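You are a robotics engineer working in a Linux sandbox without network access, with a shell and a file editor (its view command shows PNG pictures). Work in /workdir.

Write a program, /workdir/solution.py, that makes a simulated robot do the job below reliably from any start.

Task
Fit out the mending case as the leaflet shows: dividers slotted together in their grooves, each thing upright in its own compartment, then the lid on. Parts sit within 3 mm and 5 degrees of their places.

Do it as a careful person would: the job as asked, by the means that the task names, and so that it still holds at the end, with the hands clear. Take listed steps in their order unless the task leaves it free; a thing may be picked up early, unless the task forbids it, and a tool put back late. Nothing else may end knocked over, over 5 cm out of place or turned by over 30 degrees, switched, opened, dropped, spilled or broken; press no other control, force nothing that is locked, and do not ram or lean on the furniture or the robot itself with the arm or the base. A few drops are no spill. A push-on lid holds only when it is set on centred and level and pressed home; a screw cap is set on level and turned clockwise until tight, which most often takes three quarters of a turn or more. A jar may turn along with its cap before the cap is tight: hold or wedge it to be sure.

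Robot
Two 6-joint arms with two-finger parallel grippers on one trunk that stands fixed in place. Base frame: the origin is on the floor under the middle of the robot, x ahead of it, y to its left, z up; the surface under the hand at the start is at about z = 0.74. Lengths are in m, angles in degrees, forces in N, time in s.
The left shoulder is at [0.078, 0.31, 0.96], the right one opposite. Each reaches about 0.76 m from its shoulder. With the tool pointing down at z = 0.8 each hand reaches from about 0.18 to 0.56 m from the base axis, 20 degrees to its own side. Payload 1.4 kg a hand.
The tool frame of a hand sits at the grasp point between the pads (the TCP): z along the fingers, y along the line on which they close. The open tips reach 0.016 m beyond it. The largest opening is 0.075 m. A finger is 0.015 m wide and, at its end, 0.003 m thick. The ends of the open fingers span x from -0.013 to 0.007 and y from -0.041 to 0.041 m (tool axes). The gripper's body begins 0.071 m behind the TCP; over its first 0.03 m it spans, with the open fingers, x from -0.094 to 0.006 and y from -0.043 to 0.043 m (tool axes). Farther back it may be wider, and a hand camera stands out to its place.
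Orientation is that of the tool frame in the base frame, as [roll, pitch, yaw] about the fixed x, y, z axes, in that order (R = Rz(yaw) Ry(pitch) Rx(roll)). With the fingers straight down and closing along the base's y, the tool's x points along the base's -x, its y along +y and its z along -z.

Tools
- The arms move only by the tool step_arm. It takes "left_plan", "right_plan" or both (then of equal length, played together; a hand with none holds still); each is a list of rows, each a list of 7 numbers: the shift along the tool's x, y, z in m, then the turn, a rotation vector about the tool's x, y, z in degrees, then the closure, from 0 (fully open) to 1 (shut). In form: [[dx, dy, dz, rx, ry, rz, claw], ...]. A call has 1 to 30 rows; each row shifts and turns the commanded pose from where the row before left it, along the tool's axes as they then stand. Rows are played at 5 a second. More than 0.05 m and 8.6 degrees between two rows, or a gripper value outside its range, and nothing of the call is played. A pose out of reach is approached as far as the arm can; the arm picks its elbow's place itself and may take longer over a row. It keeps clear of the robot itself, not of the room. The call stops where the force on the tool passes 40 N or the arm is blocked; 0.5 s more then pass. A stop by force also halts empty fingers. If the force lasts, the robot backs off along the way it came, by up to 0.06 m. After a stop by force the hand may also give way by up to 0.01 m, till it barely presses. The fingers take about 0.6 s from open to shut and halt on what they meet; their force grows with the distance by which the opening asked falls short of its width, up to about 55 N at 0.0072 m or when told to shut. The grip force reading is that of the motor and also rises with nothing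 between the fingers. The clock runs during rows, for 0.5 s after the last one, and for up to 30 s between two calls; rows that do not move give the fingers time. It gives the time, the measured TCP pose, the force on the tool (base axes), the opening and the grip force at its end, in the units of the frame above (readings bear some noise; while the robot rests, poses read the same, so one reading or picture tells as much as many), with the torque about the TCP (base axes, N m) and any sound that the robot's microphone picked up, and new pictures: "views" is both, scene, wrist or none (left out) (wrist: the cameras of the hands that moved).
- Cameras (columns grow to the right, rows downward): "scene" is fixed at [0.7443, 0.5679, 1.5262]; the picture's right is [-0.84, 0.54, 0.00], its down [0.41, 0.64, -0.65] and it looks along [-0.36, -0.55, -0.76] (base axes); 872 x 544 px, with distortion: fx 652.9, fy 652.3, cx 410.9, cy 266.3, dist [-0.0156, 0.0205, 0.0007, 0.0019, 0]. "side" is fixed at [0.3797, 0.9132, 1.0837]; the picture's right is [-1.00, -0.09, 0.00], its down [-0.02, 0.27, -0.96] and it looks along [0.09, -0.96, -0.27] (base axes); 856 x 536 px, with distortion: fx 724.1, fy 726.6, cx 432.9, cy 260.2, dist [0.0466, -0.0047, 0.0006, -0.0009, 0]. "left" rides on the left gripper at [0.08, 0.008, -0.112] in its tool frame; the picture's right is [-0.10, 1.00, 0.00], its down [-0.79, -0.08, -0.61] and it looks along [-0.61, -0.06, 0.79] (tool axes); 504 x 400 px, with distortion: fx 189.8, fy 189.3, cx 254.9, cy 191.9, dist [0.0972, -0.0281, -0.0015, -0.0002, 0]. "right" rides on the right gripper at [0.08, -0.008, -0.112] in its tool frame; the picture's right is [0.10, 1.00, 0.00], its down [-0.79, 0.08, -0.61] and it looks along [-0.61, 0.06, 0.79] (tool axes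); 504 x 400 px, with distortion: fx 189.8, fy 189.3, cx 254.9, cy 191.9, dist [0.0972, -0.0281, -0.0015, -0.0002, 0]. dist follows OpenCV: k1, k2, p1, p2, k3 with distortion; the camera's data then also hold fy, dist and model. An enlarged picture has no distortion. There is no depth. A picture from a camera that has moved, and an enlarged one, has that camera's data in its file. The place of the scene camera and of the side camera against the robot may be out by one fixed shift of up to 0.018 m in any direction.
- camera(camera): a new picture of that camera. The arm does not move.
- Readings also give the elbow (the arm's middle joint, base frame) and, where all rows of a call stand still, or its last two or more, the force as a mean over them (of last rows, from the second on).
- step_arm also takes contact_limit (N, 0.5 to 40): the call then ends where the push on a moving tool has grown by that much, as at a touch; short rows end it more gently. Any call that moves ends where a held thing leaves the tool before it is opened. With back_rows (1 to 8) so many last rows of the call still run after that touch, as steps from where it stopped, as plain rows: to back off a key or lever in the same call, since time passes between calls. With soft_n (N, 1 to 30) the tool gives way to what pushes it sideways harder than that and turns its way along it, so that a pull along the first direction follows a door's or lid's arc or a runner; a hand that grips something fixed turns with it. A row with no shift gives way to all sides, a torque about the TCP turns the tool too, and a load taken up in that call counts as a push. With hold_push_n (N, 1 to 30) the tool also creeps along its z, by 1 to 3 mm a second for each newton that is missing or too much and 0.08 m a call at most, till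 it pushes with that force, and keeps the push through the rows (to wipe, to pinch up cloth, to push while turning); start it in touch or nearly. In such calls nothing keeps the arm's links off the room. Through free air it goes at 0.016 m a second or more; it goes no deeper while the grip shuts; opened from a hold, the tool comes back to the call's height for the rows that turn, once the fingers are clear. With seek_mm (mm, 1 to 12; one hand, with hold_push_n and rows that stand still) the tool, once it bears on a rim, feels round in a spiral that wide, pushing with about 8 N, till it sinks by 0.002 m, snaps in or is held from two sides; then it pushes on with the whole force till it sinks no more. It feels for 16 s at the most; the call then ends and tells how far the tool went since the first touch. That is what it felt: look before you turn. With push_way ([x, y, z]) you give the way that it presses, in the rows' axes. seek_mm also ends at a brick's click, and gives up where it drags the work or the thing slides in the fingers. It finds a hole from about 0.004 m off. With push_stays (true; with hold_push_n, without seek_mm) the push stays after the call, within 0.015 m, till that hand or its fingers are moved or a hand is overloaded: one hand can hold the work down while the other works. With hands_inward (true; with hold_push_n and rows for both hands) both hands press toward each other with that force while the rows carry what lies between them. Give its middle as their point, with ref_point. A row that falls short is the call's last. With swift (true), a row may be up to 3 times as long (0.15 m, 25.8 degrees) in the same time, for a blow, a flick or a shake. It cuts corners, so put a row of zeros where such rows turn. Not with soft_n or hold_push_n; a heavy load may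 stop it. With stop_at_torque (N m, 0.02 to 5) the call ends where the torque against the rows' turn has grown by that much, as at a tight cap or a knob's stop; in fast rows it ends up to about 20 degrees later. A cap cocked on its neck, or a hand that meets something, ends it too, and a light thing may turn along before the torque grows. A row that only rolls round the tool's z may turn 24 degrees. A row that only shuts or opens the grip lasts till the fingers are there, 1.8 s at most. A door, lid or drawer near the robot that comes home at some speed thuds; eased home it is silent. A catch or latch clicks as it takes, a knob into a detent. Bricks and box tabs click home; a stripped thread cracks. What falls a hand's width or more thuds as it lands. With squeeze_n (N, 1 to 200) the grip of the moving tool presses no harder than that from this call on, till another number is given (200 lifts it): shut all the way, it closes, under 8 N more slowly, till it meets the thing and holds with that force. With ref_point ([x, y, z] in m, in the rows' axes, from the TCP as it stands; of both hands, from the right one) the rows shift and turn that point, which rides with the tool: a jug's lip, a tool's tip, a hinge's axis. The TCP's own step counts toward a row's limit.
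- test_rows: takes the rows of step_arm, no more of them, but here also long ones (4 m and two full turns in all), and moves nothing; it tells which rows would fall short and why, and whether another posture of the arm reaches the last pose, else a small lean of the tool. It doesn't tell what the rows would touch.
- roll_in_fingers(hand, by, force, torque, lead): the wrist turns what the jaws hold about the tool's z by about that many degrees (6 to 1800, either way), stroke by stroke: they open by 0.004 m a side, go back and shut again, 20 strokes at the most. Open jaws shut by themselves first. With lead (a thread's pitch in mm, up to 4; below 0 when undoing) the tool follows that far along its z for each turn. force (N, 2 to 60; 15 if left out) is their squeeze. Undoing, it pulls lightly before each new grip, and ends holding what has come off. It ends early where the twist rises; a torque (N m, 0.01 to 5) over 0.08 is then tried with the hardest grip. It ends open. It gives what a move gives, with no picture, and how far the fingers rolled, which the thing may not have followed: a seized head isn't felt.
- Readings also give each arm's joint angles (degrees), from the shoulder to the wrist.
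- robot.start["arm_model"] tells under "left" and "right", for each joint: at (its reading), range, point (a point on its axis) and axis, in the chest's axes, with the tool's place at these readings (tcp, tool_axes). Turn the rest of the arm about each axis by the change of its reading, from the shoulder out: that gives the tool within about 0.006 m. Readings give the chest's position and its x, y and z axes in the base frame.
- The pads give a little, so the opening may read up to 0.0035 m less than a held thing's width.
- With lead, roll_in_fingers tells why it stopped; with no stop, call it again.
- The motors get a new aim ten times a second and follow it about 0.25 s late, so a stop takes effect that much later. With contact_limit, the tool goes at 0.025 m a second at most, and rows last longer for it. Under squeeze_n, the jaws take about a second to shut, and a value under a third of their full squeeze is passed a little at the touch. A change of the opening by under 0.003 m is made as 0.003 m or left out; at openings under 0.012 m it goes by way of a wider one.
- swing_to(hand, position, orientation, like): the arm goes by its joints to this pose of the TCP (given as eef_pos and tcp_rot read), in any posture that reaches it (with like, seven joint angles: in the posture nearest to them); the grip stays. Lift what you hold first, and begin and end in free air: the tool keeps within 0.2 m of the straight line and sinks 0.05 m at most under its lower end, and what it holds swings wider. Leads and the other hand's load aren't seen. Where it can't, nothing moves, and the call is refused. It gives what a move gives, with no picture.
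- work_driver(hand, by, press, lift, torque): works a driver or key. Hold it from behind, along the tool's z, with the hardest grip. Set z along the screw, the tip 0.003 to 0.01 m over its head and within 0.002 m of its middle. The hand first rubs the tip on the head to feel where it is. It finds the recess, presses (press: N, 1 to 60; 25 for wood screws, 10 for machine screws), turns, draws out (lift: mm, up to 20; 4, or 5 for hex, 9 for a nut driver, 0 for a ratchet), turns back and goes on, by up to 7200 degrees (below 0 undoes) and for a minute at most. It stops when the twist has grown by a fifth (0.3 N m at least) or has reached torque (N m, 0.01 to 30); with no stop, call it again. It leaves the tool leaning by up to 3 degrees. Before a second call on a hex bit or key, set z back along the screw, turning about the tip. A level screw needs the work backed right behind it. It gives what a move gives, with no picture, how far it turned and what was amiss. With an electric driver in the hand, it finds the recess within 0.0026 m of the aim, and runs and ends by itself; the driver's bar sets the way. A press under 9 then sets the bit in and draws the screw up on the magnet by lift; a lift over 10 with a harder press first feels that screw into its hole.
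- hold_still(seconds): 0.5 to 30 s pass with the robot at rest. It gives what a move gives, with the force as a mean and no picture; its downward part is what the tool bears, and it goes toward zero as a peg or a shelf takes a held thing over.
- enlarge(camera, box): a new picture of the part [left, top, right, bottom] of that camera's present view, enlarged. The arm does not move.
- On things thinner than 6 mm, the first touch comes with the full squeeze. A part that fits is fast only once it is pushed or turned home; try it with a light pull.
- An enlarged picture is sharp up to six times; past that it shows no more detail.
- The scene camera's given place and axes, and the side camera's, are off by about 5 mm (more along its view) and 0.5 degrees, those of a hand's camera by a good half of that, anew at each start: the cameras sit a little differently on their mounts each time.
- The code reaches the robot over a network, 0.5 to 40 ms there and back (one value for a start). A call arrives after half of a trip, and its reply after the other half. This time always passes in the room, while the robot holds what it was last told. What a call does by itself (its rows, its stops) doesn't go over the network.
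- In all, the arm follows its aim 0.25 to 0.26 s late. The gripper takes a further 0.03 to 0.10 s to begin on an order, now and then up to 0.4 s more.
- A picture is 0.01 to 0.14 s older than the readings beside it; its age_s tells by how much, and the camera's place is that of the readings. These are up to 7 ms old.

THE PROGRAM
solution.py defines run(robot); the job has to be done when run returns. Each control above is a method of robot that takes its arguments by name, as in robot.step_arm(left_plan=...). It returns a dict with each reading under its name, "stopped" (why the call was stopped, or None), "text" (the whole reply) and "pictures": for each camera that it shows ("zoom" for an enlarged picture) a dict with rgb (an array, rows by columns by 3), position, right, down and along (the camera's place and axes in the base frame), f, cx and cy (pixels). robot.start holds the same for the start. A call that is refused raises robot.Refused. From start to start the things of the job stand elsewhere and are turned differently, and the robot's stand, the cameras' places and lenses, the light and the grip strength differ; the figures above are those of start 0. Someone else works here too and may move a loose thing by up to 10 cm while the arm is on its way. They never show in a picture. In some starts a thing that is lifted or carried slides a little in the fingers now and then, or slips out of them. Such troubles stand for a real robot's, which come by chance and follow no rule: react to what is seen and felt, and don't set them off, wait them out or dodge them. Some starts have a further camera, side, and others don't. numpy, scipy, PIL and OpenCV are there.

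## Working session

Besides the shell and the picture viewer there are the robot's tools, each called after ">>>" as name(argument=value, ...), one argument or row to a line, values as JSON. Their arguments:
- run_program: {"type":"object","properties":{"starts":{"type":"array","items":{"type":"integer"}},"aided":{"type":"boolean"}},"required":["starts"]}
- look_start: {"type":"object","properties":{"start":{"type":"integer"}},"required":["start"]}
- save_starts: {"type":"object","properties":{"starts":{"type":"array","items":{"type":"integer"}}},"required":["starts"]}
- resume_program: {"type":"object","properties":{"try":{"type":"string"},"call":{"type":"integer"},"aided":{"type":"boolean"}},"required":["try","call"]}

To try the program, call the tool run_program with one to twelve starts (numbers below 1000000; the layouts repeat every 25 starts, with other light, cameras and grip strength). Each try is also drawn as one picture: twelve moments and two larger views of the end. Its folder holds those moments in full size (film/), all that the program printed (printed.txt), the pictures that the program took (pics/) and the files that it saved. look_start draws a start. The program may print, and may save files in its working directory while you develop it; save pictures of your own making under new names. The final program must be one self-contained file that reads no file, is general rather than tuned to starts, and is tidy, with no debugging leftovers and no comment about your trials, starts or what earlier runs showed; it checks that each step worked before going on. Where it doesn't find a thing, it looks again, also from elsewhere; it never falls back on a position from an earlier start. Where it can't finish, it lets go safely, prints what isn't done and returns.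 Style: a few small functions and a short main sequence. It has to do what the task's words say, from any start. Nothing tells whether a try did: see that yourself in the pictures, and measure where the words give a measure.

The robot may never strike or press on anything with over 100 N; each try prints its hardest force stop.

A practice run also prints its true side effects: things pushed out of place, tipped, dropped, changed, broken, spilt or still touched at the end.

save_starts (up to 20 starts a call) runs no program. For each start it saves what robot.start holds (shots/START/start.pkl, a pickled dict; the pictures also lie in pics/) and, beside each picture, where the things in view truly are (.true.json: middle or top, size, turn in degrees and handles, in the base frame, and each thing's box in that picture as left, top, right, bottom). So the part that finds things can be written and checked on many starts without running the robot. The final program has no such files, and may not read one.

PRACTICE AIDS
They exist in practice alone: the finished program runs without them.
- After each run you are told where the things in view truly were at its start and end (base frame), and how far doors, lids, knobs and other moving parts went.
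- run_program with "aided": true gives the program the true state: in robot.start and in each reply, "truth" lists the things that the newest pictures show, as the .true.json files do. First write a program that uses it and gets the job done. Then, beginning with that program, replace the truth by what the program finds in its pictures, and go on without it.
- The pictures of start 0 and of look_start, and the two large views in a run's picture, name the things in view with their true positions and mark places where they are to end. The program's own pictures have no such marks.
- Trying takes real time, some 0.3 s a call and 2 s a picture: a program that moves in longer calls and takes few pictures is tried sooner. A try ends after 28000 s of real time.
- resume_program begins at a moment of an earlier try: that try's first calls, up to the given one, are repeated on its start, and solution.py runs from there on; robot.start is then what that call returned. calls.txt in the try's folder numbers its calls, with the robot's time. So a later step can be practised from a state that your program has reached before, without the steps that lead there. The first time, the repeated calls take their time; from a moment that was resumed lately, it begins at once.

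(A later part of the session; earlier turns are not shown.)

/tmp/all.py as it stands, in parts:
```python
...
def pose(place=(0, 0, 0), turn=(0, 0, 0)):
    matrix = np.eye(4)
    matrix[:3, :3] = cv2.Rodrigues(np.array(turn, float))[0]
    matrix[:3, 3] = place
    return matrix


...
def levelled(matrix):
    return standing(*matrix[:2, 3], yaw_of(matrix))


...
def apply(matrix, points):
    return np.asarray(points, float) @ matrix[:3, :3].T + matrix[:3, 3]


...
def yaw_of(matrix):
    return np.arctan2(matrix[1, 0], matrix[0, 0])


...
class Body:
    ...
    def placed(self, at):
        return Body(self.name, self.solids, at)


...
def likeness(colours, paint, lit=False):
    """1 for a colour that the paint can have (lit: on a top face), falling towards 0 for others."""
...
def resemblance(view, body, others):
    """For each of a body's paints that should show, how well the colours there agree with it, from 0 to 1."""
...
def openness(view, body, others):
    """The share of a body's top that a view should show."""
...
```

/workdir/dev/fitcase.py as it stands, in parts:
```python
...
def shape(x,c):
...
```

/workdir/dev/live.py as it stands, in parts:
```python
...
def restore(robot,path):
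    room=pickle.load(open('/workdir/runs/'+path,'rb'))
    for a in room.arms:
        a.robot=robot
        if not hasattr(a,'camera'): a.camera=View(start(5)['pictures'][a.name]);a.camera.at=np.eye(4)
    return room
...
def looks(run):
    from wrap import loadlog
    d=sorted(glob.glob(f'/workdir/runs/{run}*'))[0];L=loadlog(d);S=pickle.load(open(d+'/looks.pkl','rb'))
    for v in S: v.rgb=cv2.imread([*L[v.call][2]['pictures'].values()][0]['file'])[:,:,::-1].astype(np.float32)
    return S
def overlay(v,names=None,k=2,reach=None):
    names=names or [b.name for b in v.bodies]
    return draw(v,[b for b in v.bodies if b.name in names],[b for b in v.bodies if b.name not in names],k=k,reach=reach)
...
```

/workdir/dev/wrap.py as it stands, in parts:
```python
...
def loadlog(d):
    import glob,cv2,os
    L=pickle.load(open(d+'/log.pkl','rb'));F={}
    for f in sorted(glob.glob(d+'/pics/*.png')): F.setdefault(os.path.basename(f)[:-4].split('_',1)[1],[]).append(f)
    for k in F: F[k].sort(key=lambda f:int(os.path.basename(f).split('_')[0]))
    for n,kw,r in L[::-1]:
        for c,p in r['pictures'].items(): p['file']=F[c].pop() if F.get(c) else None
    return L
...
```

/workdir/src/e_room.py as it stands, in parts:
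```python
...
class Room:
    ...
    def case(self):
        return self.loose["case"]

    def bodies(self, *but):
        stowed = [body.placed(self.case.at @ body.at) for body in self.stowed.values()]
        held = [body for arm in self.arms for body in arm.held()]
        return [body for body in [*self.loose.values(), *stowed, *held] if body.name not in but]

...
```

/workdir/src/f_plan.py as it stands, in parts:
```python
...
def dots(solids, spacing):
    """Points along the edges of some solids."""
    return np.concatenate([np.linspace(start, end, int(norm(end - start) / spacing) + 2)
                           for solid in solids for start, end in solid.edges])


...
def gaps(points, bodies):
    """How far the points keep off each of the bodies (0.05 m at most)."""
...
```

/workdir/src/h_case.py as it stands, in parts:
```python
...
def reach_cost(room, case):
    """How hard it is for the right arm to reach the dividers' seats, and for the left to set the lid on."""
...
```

View /workdir/view/a.png

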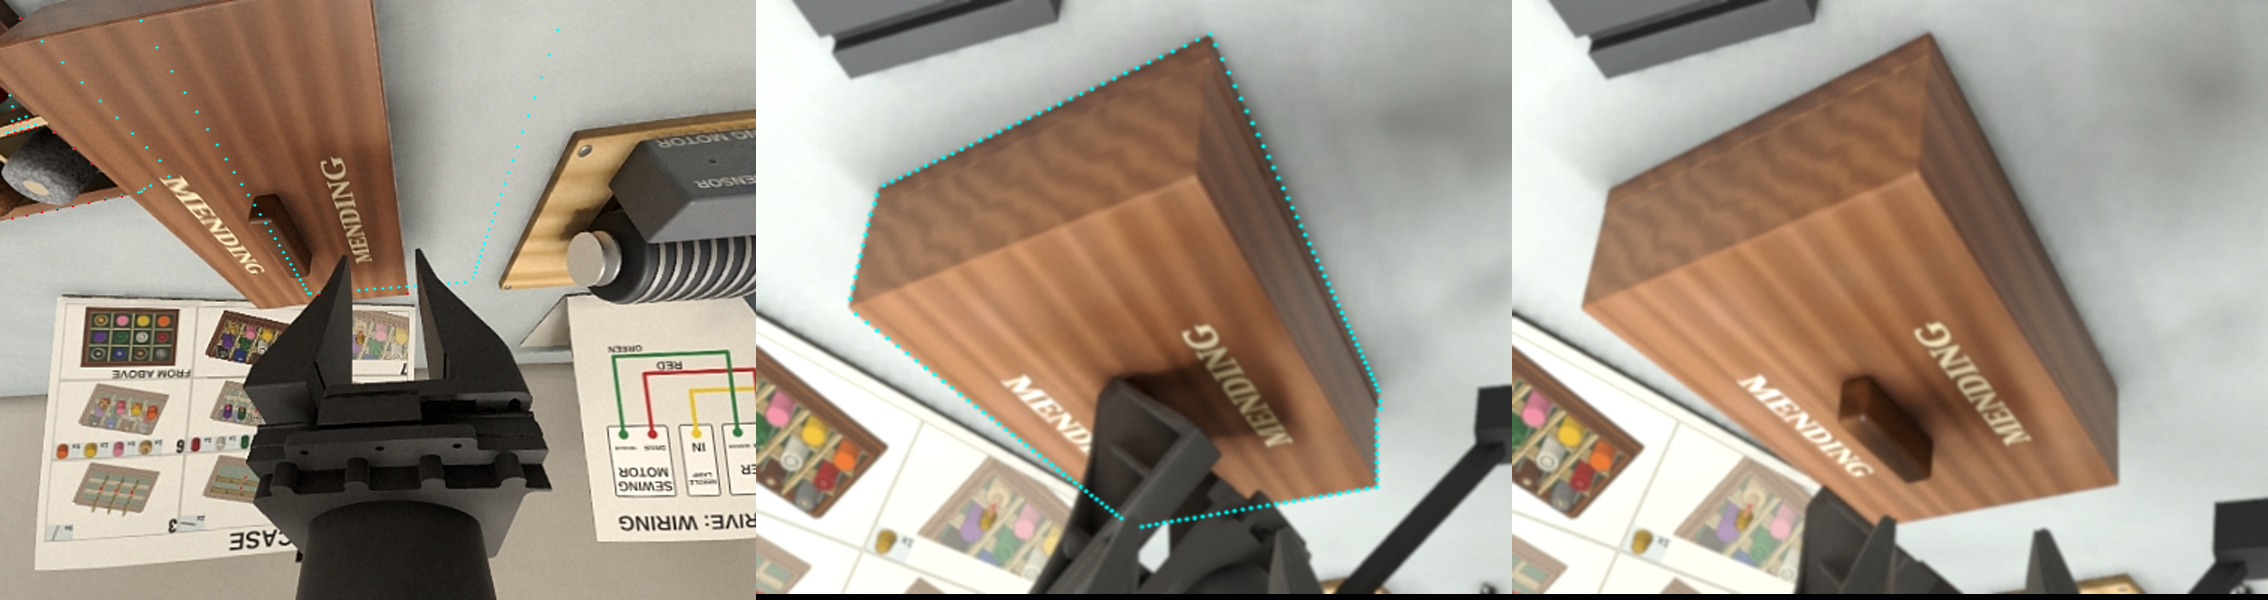

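```bash
cd /workdir; dev/py - <<'EOF'
from live import *
from wrap import loadlog
S=looks('033_start113');L=loadlog('runs/033_start113')
print([ (i,S[i].call,S[i].arm) for i in range(170,187)])
for i in range(S[171].call,S[186].call+1):
    n,k,r=L[i]
    c=[t for t in r.get('truth',[]) or [] if 'mending' in t['name']]
    if n=='step_arm' and 'left_plan' in k: print(i,len(k['left_plan']),np.sum(k['left_plan'],0)[:6].round(3),np.array(r['left_eef_pos'])*1000,r['left_tcp_rot'],r['left_ft_force'],r['left_gripper_width'])
    elif c: print(i,n,c[0]['centre'],c[0]['yaw'])
ims=[]
for i in (173,175,176,181,182,183,184,185):
    im=overlay(S[i],['lid','case']);ims.append(cv2.resize(im,(520,420),interpolation=cv2.INTER_AREA))
cv2.imwrite('view/a.png',np.vstack([np.hstack(ims[:4]),np.hstack(ims[4:])]))
EOF
```

```text
[(170, 528, 'right'), (171, 533, 'right'), (172, 536, 'right'), (173, 541, 'right'), (174, 546, 'right'), (175, 548, 'right'), (176, 554, 'right'), (177, 558, 'right'), (178, 562, 'right'), (179, 565, 'right'), (180, 568, 'right'), (181, 572, 'right'), (182, 575, 'right'), (183, 578, 'right'), (184, 581, 'right'), (185, 584, 'right'), (186, 588, 'right')]
533 enlarge [0.517, 0.018, 0.754] -93.0
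534 10 [-0.    0.   -0.   -0.65 -0.06  0.04] [511.3  11.1 848. ] [-178.7, 28.7, 179.5] [1.3, -1.3, 1.1] 0.0595
535 10 [ 0.    0.    0.    0.01  0.15 -0.05] [510.6  11.2 847.5] [-178.6, 28.8, 179.5] [2.6, -0.6, 1.6] 0.0595
536 enlarge [0.517, 0.018, 0.754] -93.0
537 6 [ 0.01  0.    0.01  0.71 -0.29 -0.2 ] [513.9  10.1 839.8] [-177.3, 29.7, 179.8] [1.9, -2.2, 4.7] 0.0595
538 11 [-0.01 -0.   -0.01  0.    0.    0.  ] [512.6  10.4 839.7] [-177.5, 29.2, -179.8] [3.3, -2.0, -2.2] 0.0595
539 10 [ 0.    0.   -0.   -0.03  0.17  0.13] [511.5  10.8 840.8] [-177.5, 29.2, -179.7] [1.1, -0.6, -0.9] 0.0595
540 10 [ 0.    0.   -0.   -0.01  0.18  0.16] [511.   10.8 843.1] [-177.6, 29.2, -179.8] [0.8, 0.3, -1.1] 0.0595
541 enlarge [0.516, 0.018, 0.754] -93.0
542 10 [ 0.    0.   -0.    0.19 -3.81  0.31] [507.7  13.1 846.1] [-177.9, 32.2, 179.4] [-0.6, -0.9, 1.8] 0.0595
543 10 [ 0.   -0.    0.    0.04 -0.24 -0.12] [509.2  10.8 846. ] [-177.7, 32.5, 179.4] [2.0, -0.1, 2.1] 0.0595
544 10 [ 0.    0.    0.   -0.05 -0.12 -0.12] [509.3  10.  841.6] [-177.1, 32.7, 179.9] [-3.6, 1.8, 0.4] 0.0595
545 10 [-0.    0.   -0.   -0.17 -0.04  0.05] [508.9  10.6 840.2] [-177.2, 32.6, -179.9] [-0.6, 0.5, -1.4] 0.0595
546 enlarge [0.516, 0.018, 0.754] -93.0
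547 10 [-0.   -0.   -0.   -0.72 -1.    0.32] [509.8  11.1 847.4] [-178.7, 33.6, 179.3] [1.7, -1.2, 1.1] 0.0595
548 enlarge [0.516, 0.018, 0.754] -93.0
549 6 [ 0.01  0.    0.01  0.77 -0.49 -0.36] [512.5  10.  840.8] [-177.1, 35.1, 179.9] [0.8, -0.6, 3.4] 0.0595
550 11 [-0.01 -0.   -0.01  0.    0.    0.  ] [510.2   9.5 840.8] [-177.7, 34.6, -180.0] [0.2, 0.2, -0.9] 0.0595
551 10 [-0.    0.   -0.    0.11  0.19  0.01] [509.9   9.3 843. ] [-177.3, 34.8, 179.8] [-5.0, 5.0, -1.8] 0.0595
552 10 [ 0.    0.   -0.   -0.09  0.26 -0.04] [510.2  10.4 842.9] [-177.4, 34.4, -179.8] [-0.4, 0.2, -1.6] 0.0595
553 10 [ 0.   -0.   -0.    0.04  0.1   0.08] [509.9  10.5 842.6] [-177.4, 34.3, -179.6] [-0.4, -1.0, -1.0] 0.0595
554 enlarge [0.516, 0.018, 0.754] -93.0
555 10 [ 0.    0.   -0.   -0.33 -3.07  0.47] [506.7  12.8 846.3] [-178.3, 36.7, 179.4] [0.2, -0.3, 0.3] 0.0595
556 10 [-0.   -0.    0.    0.05 -0.24 -0.08] [508.1  11.4 846. ] [-178.2, 36.8, 179.4] [1.5, -0.5, 1.2] 0.0595
557 10 [ 0.    0.    0.    0.01 -0.21 -0.08] [509.2  11.2 846. ] [-177.9, 37.3, 179.5] [1.1, -0.2, 1.6] 0.0595
558 enlarge [0.516, 0.018, 0.754] -93.0
559 10 [ 0.    0.    0.    0.54 -0.74 -0.22] [508.7  10.4 842.9] [-176.8, 38.1, -179.9] [-0.3, 1.3, 0.4] 0.0595
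560 10 [ 0.    0.   -0.   -0.13  0.02  0.06] [507.4  10.6 840.8] [-176.9, 38.0, -179.9] [0.6, -0.6, -0.3] 0.0595
561 10 [-0.    0.   -0.   -0.09 -0.01  0.06] [507.9  10.9 841.2] [-177.0, 37.9, 179.9] [-0.1, -1.1, -0.2] 0.0595
562 enlarge [0.516, 0.018, 0.754] -93.0
563 10 [-0.   -0.   -0.   -0.71 -0.37  0.15] [509.2  11.8 846.7] [-178.4, 38.1, 179.4] [-0.7, 0.9, 1.0] 0.0595
564 10 [ 0.   -0.    0.    0.09 -0.1  -0.12] [509.7  10.3 845.6] [-178.0, 38.3, 179.5] [-0.4, 0.9, 0.9] 0.0595
565 enlarge [0.516, 0.018, 0.754] -93.0
566 10 [ 0.    0.    0.    0.6  -0.7  -0.22] [507.8  11.2 840.9] [-176.8, 38.8, -179.8] [-0.5, -0.1, -0.5] 0.0595
567 10 [-0.    0.   -0.   -0.08 -0.07  0.08] [507.9  12.  841. ] [-176.9, 38.8, -179.8] [-0.3, 0.1, -1.8] 0.0595
568 enlarge [0.516, 0.019, 0.754] -93.0
569 10 [-0.   -0.   -0.   -0.65 -0.32  0.37] [509.3  11.4 847.7] [-178.5, 39.5, 179.4] [0.0, -0.3, 1.3] 0.0595
570 10 [ 0.   -0.    0.    0.15  0.09 -0.08] [509.7  10.1 847.5] [-178.4, 39.6, 179.4] [0.6, -0.4, 0.9] 0.0595
571 10 [ 0.   -0.    0.    0.1   0.14 -0.07] [508.3   9.7 844.9] [-178.0, 39.4, 179.6] [-0.4, 0.6, 1.2] 0.0595
572 enlarge [0.516, 0.019, 0.754] -93.0
573 5 [ 0.01  0.    0.01  0.58 -0.61 -0.2 ] [507.2  10.3 829.7] [-177.6, 39.3, 180.0] [1.1, -1.1, 1.3] 0.0595
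574 5 [0.01 0.   0.01 0.   0.   0.  ] [508.7  10.4 826.2] [-176.5, 40.4, -179.3] [-1.7, 0.5, 5.3] 0.0595
575 enlarge [0.516, 0.019, 0.754] -93.0
576 3 [-0.   -0.   -0.   -0.19 -1.83  0.32] [508.2   9.2 826.1] [-176.2, 41.4, -179.2] [-3.7, 4.3, 3.3] 0.0595
577 18 [ 0.  0. -0.  0.  0. -0.] [509.2   8.9 825.6] [-176.2, 42.2, -179.1] [-5.2, 3.9, 2.3] 0.0595
578 enlarge [0.517, 0.018, 0.754] -93.0
579 3 [ 0.   -0.    0.    0.18 -1.93  0.44] [509.5   8.5 825.2] [-176.3, 43.3, -179.2] [-3.2, 4.0, 7.8] 0.0595
580 18 [ 0.  0. -0.  0.  0.  0.] [511.8   7.7 825.1] [-176.1, 44.6, -179.3] [-3.3, 2.8, 4.3] 0.0595
581 enlarge [0.52, 0.017, 0.754] -94.0
582 4 [ 0.   -0.    0.01  0.24 -2.41  0.57] [511.8   7.2 824.2] [-176.2, 46.3, -179.5] [-6.2, 5.6, 10.0] 0.0598
583 18 [ 0.  0. -0.  0.  0. -0.] [517.6   3.4 824. ] [-175.4, 47.9, -179.2] [-3.8, 3.2, 6.0] 0.0598
584 enlarge [0.526, 0.012, 0.754] -94.0
585 14 [-0.02 -0.01 -0.01  0.67 -1.9  -1.19] [526.   -1.3 826.8] [-174.4, 50.7, -177.8] [2.6, -1.1, -2.3] 0.0595
586 2 [0. 0. 0. 0. 0. 0.] [522.6   1.3 826. ] [-175.3, 50.1, -178.5] [1.1, -0.8, -1.2] 0.0746
587 7 [-0.05 -0.   -0.03 -0.24 -2.18 -0.62] [527.4   2.3 882. ] [-175.3, 51.0, -178.1] [-4.0, 4.0, -0.6] 0.0746
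588 enlarge [0.535, 0.006, 0.754] -94.0
```

View /workdir/view/a.png

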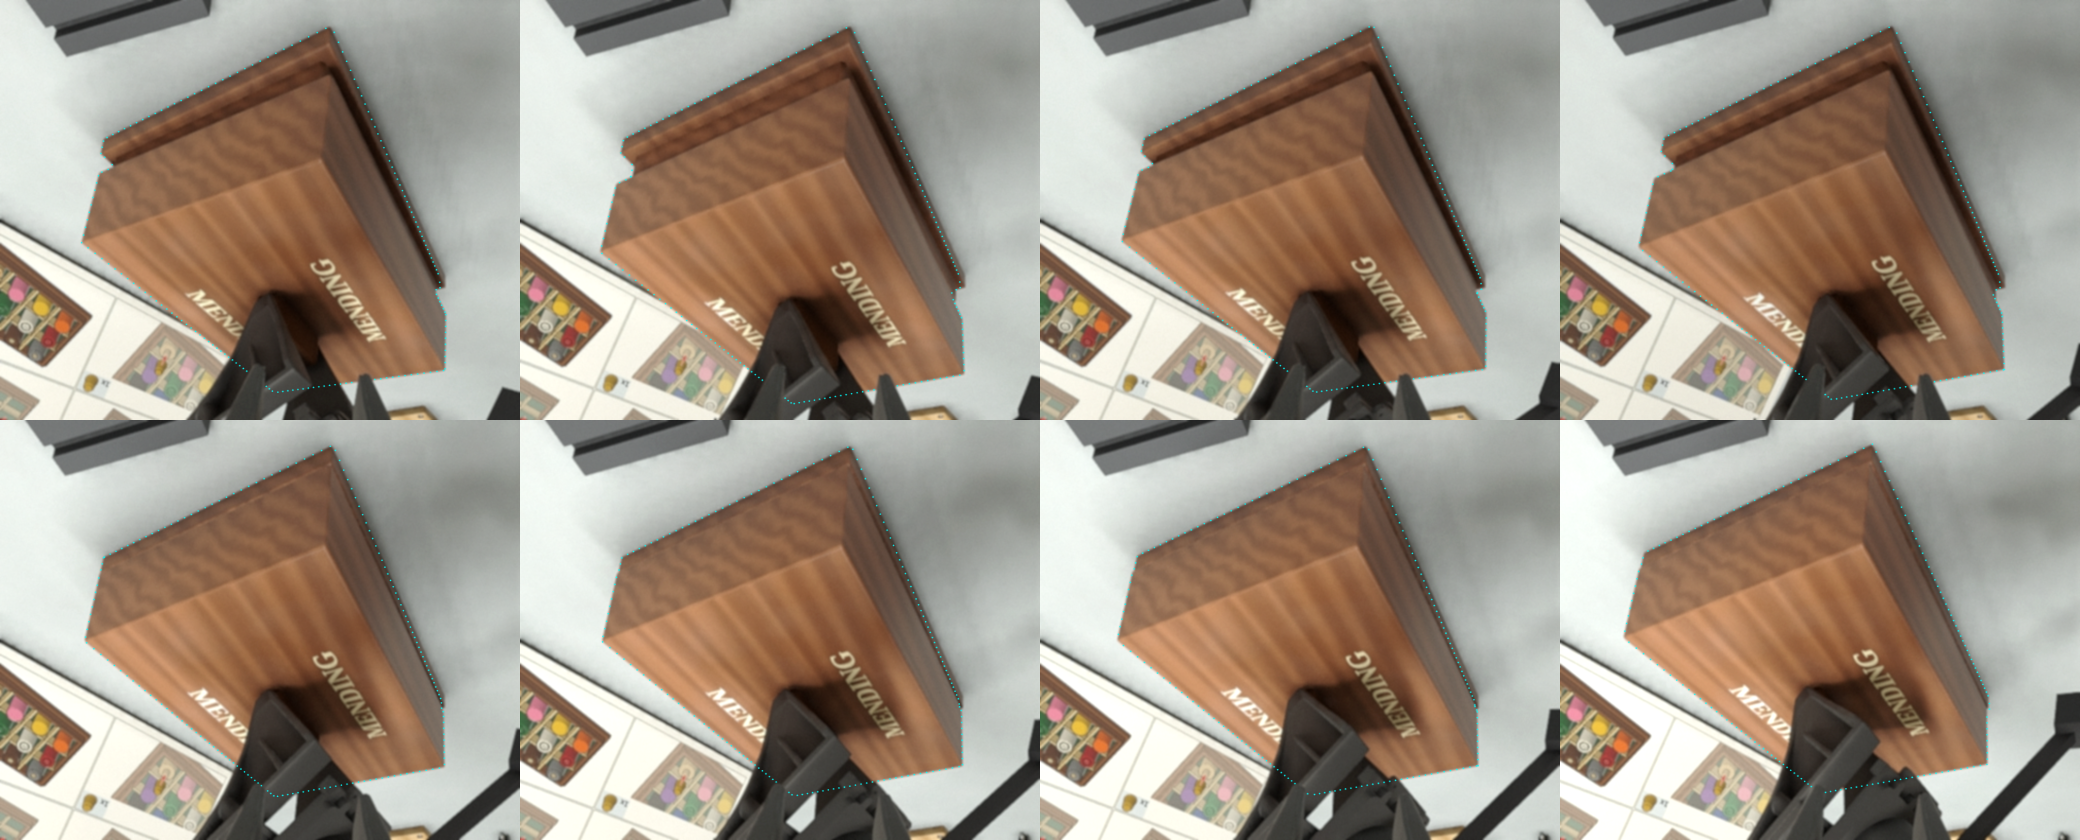

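```bash
cd /workdir; dev/py - <<'EOF'
from live import *
S=looks('033_start113')
ims=[]
for i in (170,173):
    v=S[i];print(v.rgb.shape)
    im=overlay(v,['case'],k=1,reach=7);ims.append(cv2.resize(im,(1000,int(1000*im.shape[0]/im.shape[1])),interpolation=cv2.INTER_CUBIC))
v=S[173];T=v.tones;h,w=T.shape[:2]
y=int(h*.42)
for x in range(int(w*.68),int(w*.82),4): print(x,T[y,x].round(),'%.2f %.2f'%(likeness(T[y,x],'case'),likeness(T[y,x],'table')))
H=max(i.shape[0] for i in ims)
cv2.imwrite('view/a.png',np.hstack([np.pad(i,((0,H-i.shape[0]),(0,0),(0,0))) for i in ims]))
EOF
grep -E '^\[(169|170|171|172)\]' runs/033_start113/notes.txt | tail -8
```

```text
(396, 504, 3)
(396, 504, 3)
342 [49. 37. 32.] 0.18 0.02
346 [52. 38. 32.] 0.24 0.01
350 [55. 40. 35.] 0.22 0.01
354 [54. 40. 35.] 0.18 0.01
358 [54. 41. 36.] 0.14 0.02
362 [60. 46. 40.] 0.18 0.01
366 [60. 46. 40.] 0.15 0.01
370 [31. 22. 19.] 0.53 0.00
374 [20. 11.  6.] 0.95 0.00
378 [27. 15.  9.] 0.89 0.00
382 [52. 42. 38.] 0.07 0.05
386 [50. 46. 44.] 0.02 0.37
390 [77. 77. 77.] 0.01 0.99
394 [88. 87. 87.] 0.02 0.98
398 [94. 94. 94.] 0.01 0.99
402 [97. 97. 97.] 0.01 1.00
406 [98. 98. 98.] 0.00 1.00
410 [101. 100. 101.] 0.00 0.99
[169] load lid [-1.9  0.8  1.6] [ 0.155 -0.587 -0.012] 0.49
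[170] side [ 3.9  2.6 -3.3] [ 2.6  1.3 -1.2] 0.69
[170] load lid [ 1.6 -0.1  0.3] [0.206 0.081 0.139] 0.51
[171] side [ 3.1  2.  -1.3] [ 2.3  2.  -1.1] 0.68
[171] load lid [-0.5  0.6 -2.4] [-0.048  0.711 -0.331] 0.61
[172] side [ 4.1  2.4 -3.4] [ 2.6  1.3 -1.2] 0.67
[172] load lid [0.2 0.3 2.4] [ 0.49  -0.724  0.22 ] 0.52
[172] landed [ 1.   4.3 17.4]
```

View /workdir/view/a.png

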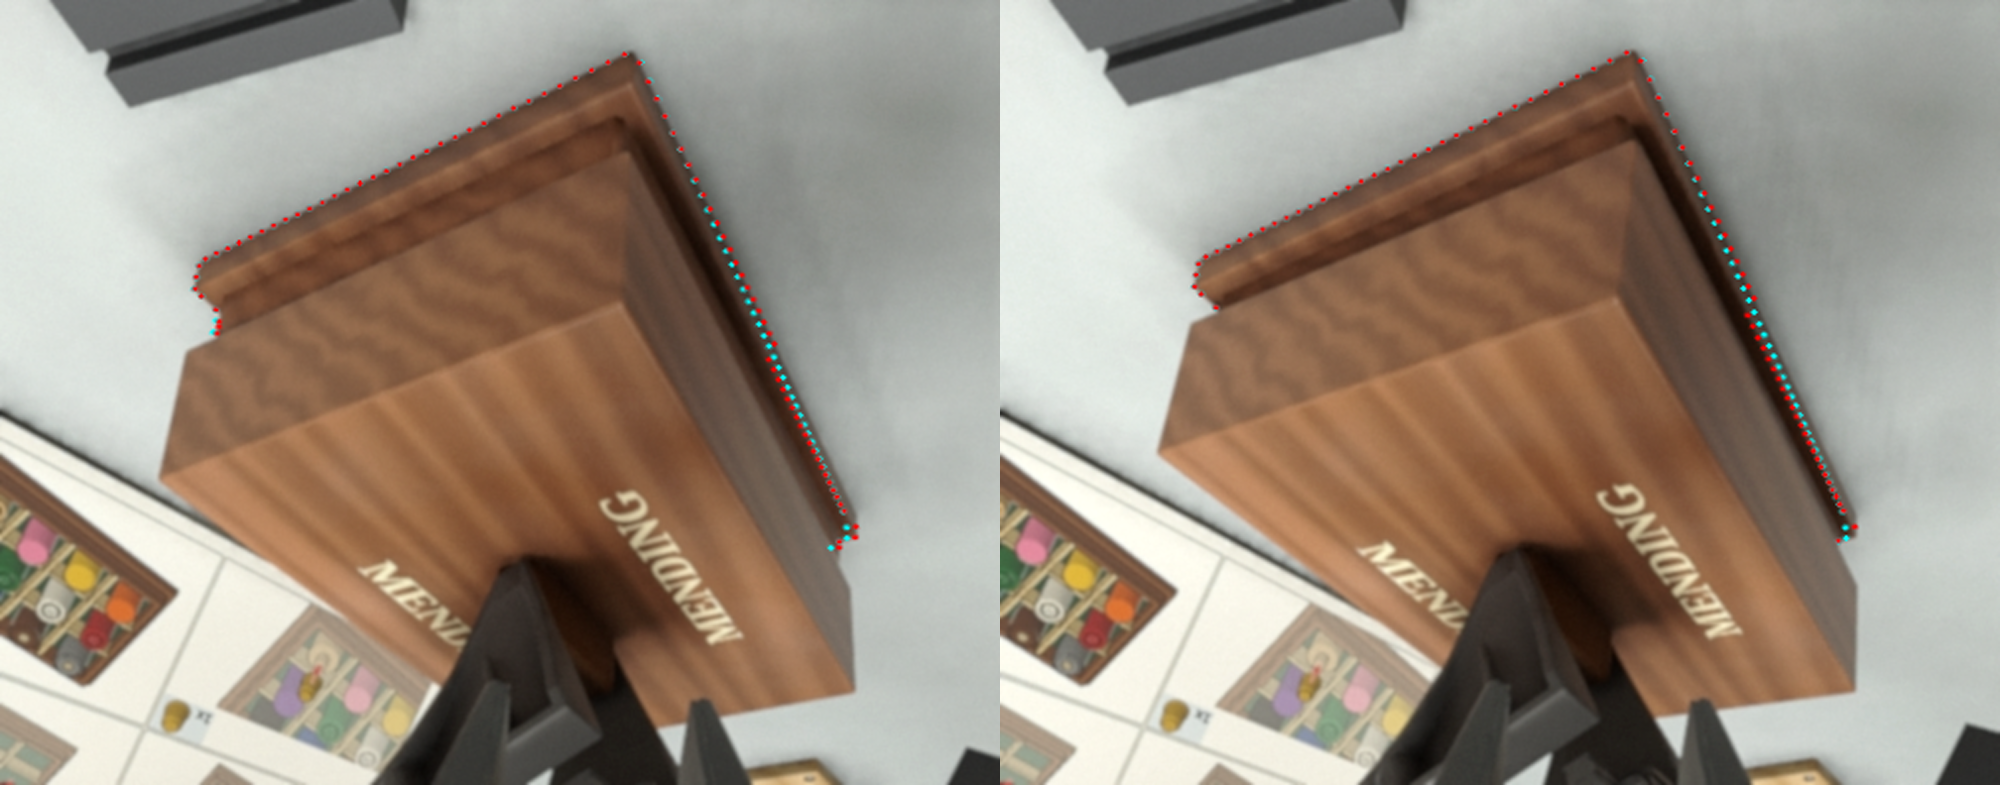

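```bash
cd /workdir; dev/py - <<'EOF'
from live import *
room=restore(None,'033_start110/room_t2.pkl')
for n,b in room.loose.items(): print(n,b.at[:2,3].round(3),'%.0f'%(yaw_of(b.at)/DEG))
start_=levelled(room.case.at)
fixed, outside = [room.loose["rack"], room.loose["lid"]], dots(CASE[4:8], 0.015)
outside = outside[(outside[:, 2] > 0.01) & (np.abs(outside[:, :2]) / (0.107, 0.077) > 1).any(1)]
print('gaps',gaps(apply(start_, outside), fixed)/MM)
edge = np.percentile(GRID[room.bare.argmax(0), 0, 0][np.abs(GRID[0, :, 1]) < 0.25], 80) - 0.02
print('edge',edge,[a.offsets/DEG for a in room.arms])
for x in np.arange(0,-.28,-.03):
    print('%.2f'%(start_[0,3]+x),*['%6s'%('%.1f'%min(reach_cost(room,pose((x,y,0))@start_@pose(turn=(0,0,t*DEG))) for t in(-20,0,20))) for y in np.arange(0.03,-.3,-.03)])
im=np.dstack([room.bare*200]*3).astype(np.uint8)
for b in room.bodies():
    for p in apply(b.at,dots(b.solids,.004)): 
        i=((p[:2]-GRID[0,0])/CELL).round().astype(int);im[i[0],i[1]]=(0,0,255)
cv2.imwrite('view/a.png',np.hstack([cv2.resize(im[::-1,::-1],None,fx=2,fy=2),cv2.resize(cv2.imread('runs/033_start110/pics/000_scene.png'),(705,440))]))
S=looks('033_start112');room=restore(None,'033_start112/room_s22.pkl');V=S[192:200]
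b=room.case.placed(levelled(room.case.at));O=room.bodies('case')
for v in V:
    f,found=fit([v],b,O,(8,8,.1,.1,.1,4));print('%.2f'%openness(v,b,O),'%.2f'%found,np.round(resemblance(v,f,O),2))
# when did the lid move
l=room.loose['lid']
for i,v in enumerate(S):
    if v.size[0]==504 and v.lens.any() and openness(v,l,[])>.6: print(i,v.arm[0],'%.2f'%resemblance(v,l,[])[0],end='; ')
EOF
```

```text
case [0.65 0.18] -89
lid [0.62 0.43] -90
rack [ 0.65 -0.04] 31
grey wool [0.48 0.49] 0
brown wool [0.41 0.17] -0
blue wool [0.45 0.07] -0
black wool [ 0.54 -0.15] -0
red button tube [ 0.45 -0.11] -0
white button tube [0.47 0.14] -0
green button tube [0.47 0.33] -0
needle case [ 0.45 -0.03] -0
pin pot [0.49 0.24] 0
wax [0.41 0.37] 0
chalk [0.53 0.09] 1
stand [0.5 0.4] 0
thimble [0.42 0.28] -0
gaps [21.23 29.4 ]
edge 0.388 [array([ 1.07, -0.08, -0.11, -0.08, -0.27, -3.84]), array([ 0.54, -0.15, -0.06, -1.75,  0.18,  1.05])]
0.65    inf    inf    inf    inf    inf    inf    inf    inf    inf    inf    inf
0.62    inf    inf    inf    inf    inf    inf    inf    inf    inf    inf    inf
0.59    inf    inf    inf    inf    inf    inf    inf    inf    inf    inf    inf
0.56    inf    inf    inf    inf    inf    inf    inf    inf    inf    inf    inf
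0.53    inf    inf    inf    inf    inf    inf    2.3    1.3    1.4    1.5    inf
0.50    inf    inf    inf    inf    3.3    1.5    0.3    0.1    0.1    0.3    0.9
0.47    inf    inf    inf    inf    1.2    0.2    0.0    0.0    0.0    0.0    0.1
0.44    inf    inf    inf    1.6    0.4    0.0    0.0    0.0    0.0    0.0    0.0
0.41    inf    inf    2.2    0.7    0.1    0.0    0.0    0.0    0.0    0.0    0.0
0.38    inf    2.4    0.5    0.1    0.0    0.0    0.0    0.0    0.0    0.0    0.0
0.34 0.82 [0.62 0.75]
0.31 0.87 [0.37 0.8  0.77 0.87]
0.51 0.71 [0.05 0.63 0.7  0.88]
0.70 0.88 [0.28 0.5  0.59 0.86]
0.31 0.74 [0.49 0.84]
0.17 0.94 [0.45 0.8  0.88 0.67]
0.56 0.68 [0.07 0.6  0.75]
0.70 0.82 [0.17 0.62 0.67 0.85]Traceback (most recent call last):
  File "<stdin>", line 24, in <module>
  File "/workdir/src/c_vision.py", line 304, in resemblance
    colours, shares = view.colours(pixels), []
                      ~~~~~~~~~~~~^^^^^^^^
  File "/workdir/src/c_vision.py", line 78, in colours
    return sample(self.tones, pixels)
                  ^^^^^^^^^^
    val = self.func(instance)
  File "/workdir/src/c_vision.py", line 46, in tones
    small = cv2.resize(self.rgb, None, fx=0.25, fy=0.25, interpolation=cv2.INTER_AREA) / self.white
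            ~~~~~~~~~~~~~~~~~~~~~~~~~~~~~~~~~~~~~~~~~~~~~~~~~~~~~~~~~~~~~~~~~~~~~~~~~~~^~~~~~~~~~~~
TypeError: unsupported operand type(s) for /: 'float' and 'NoneType'
```

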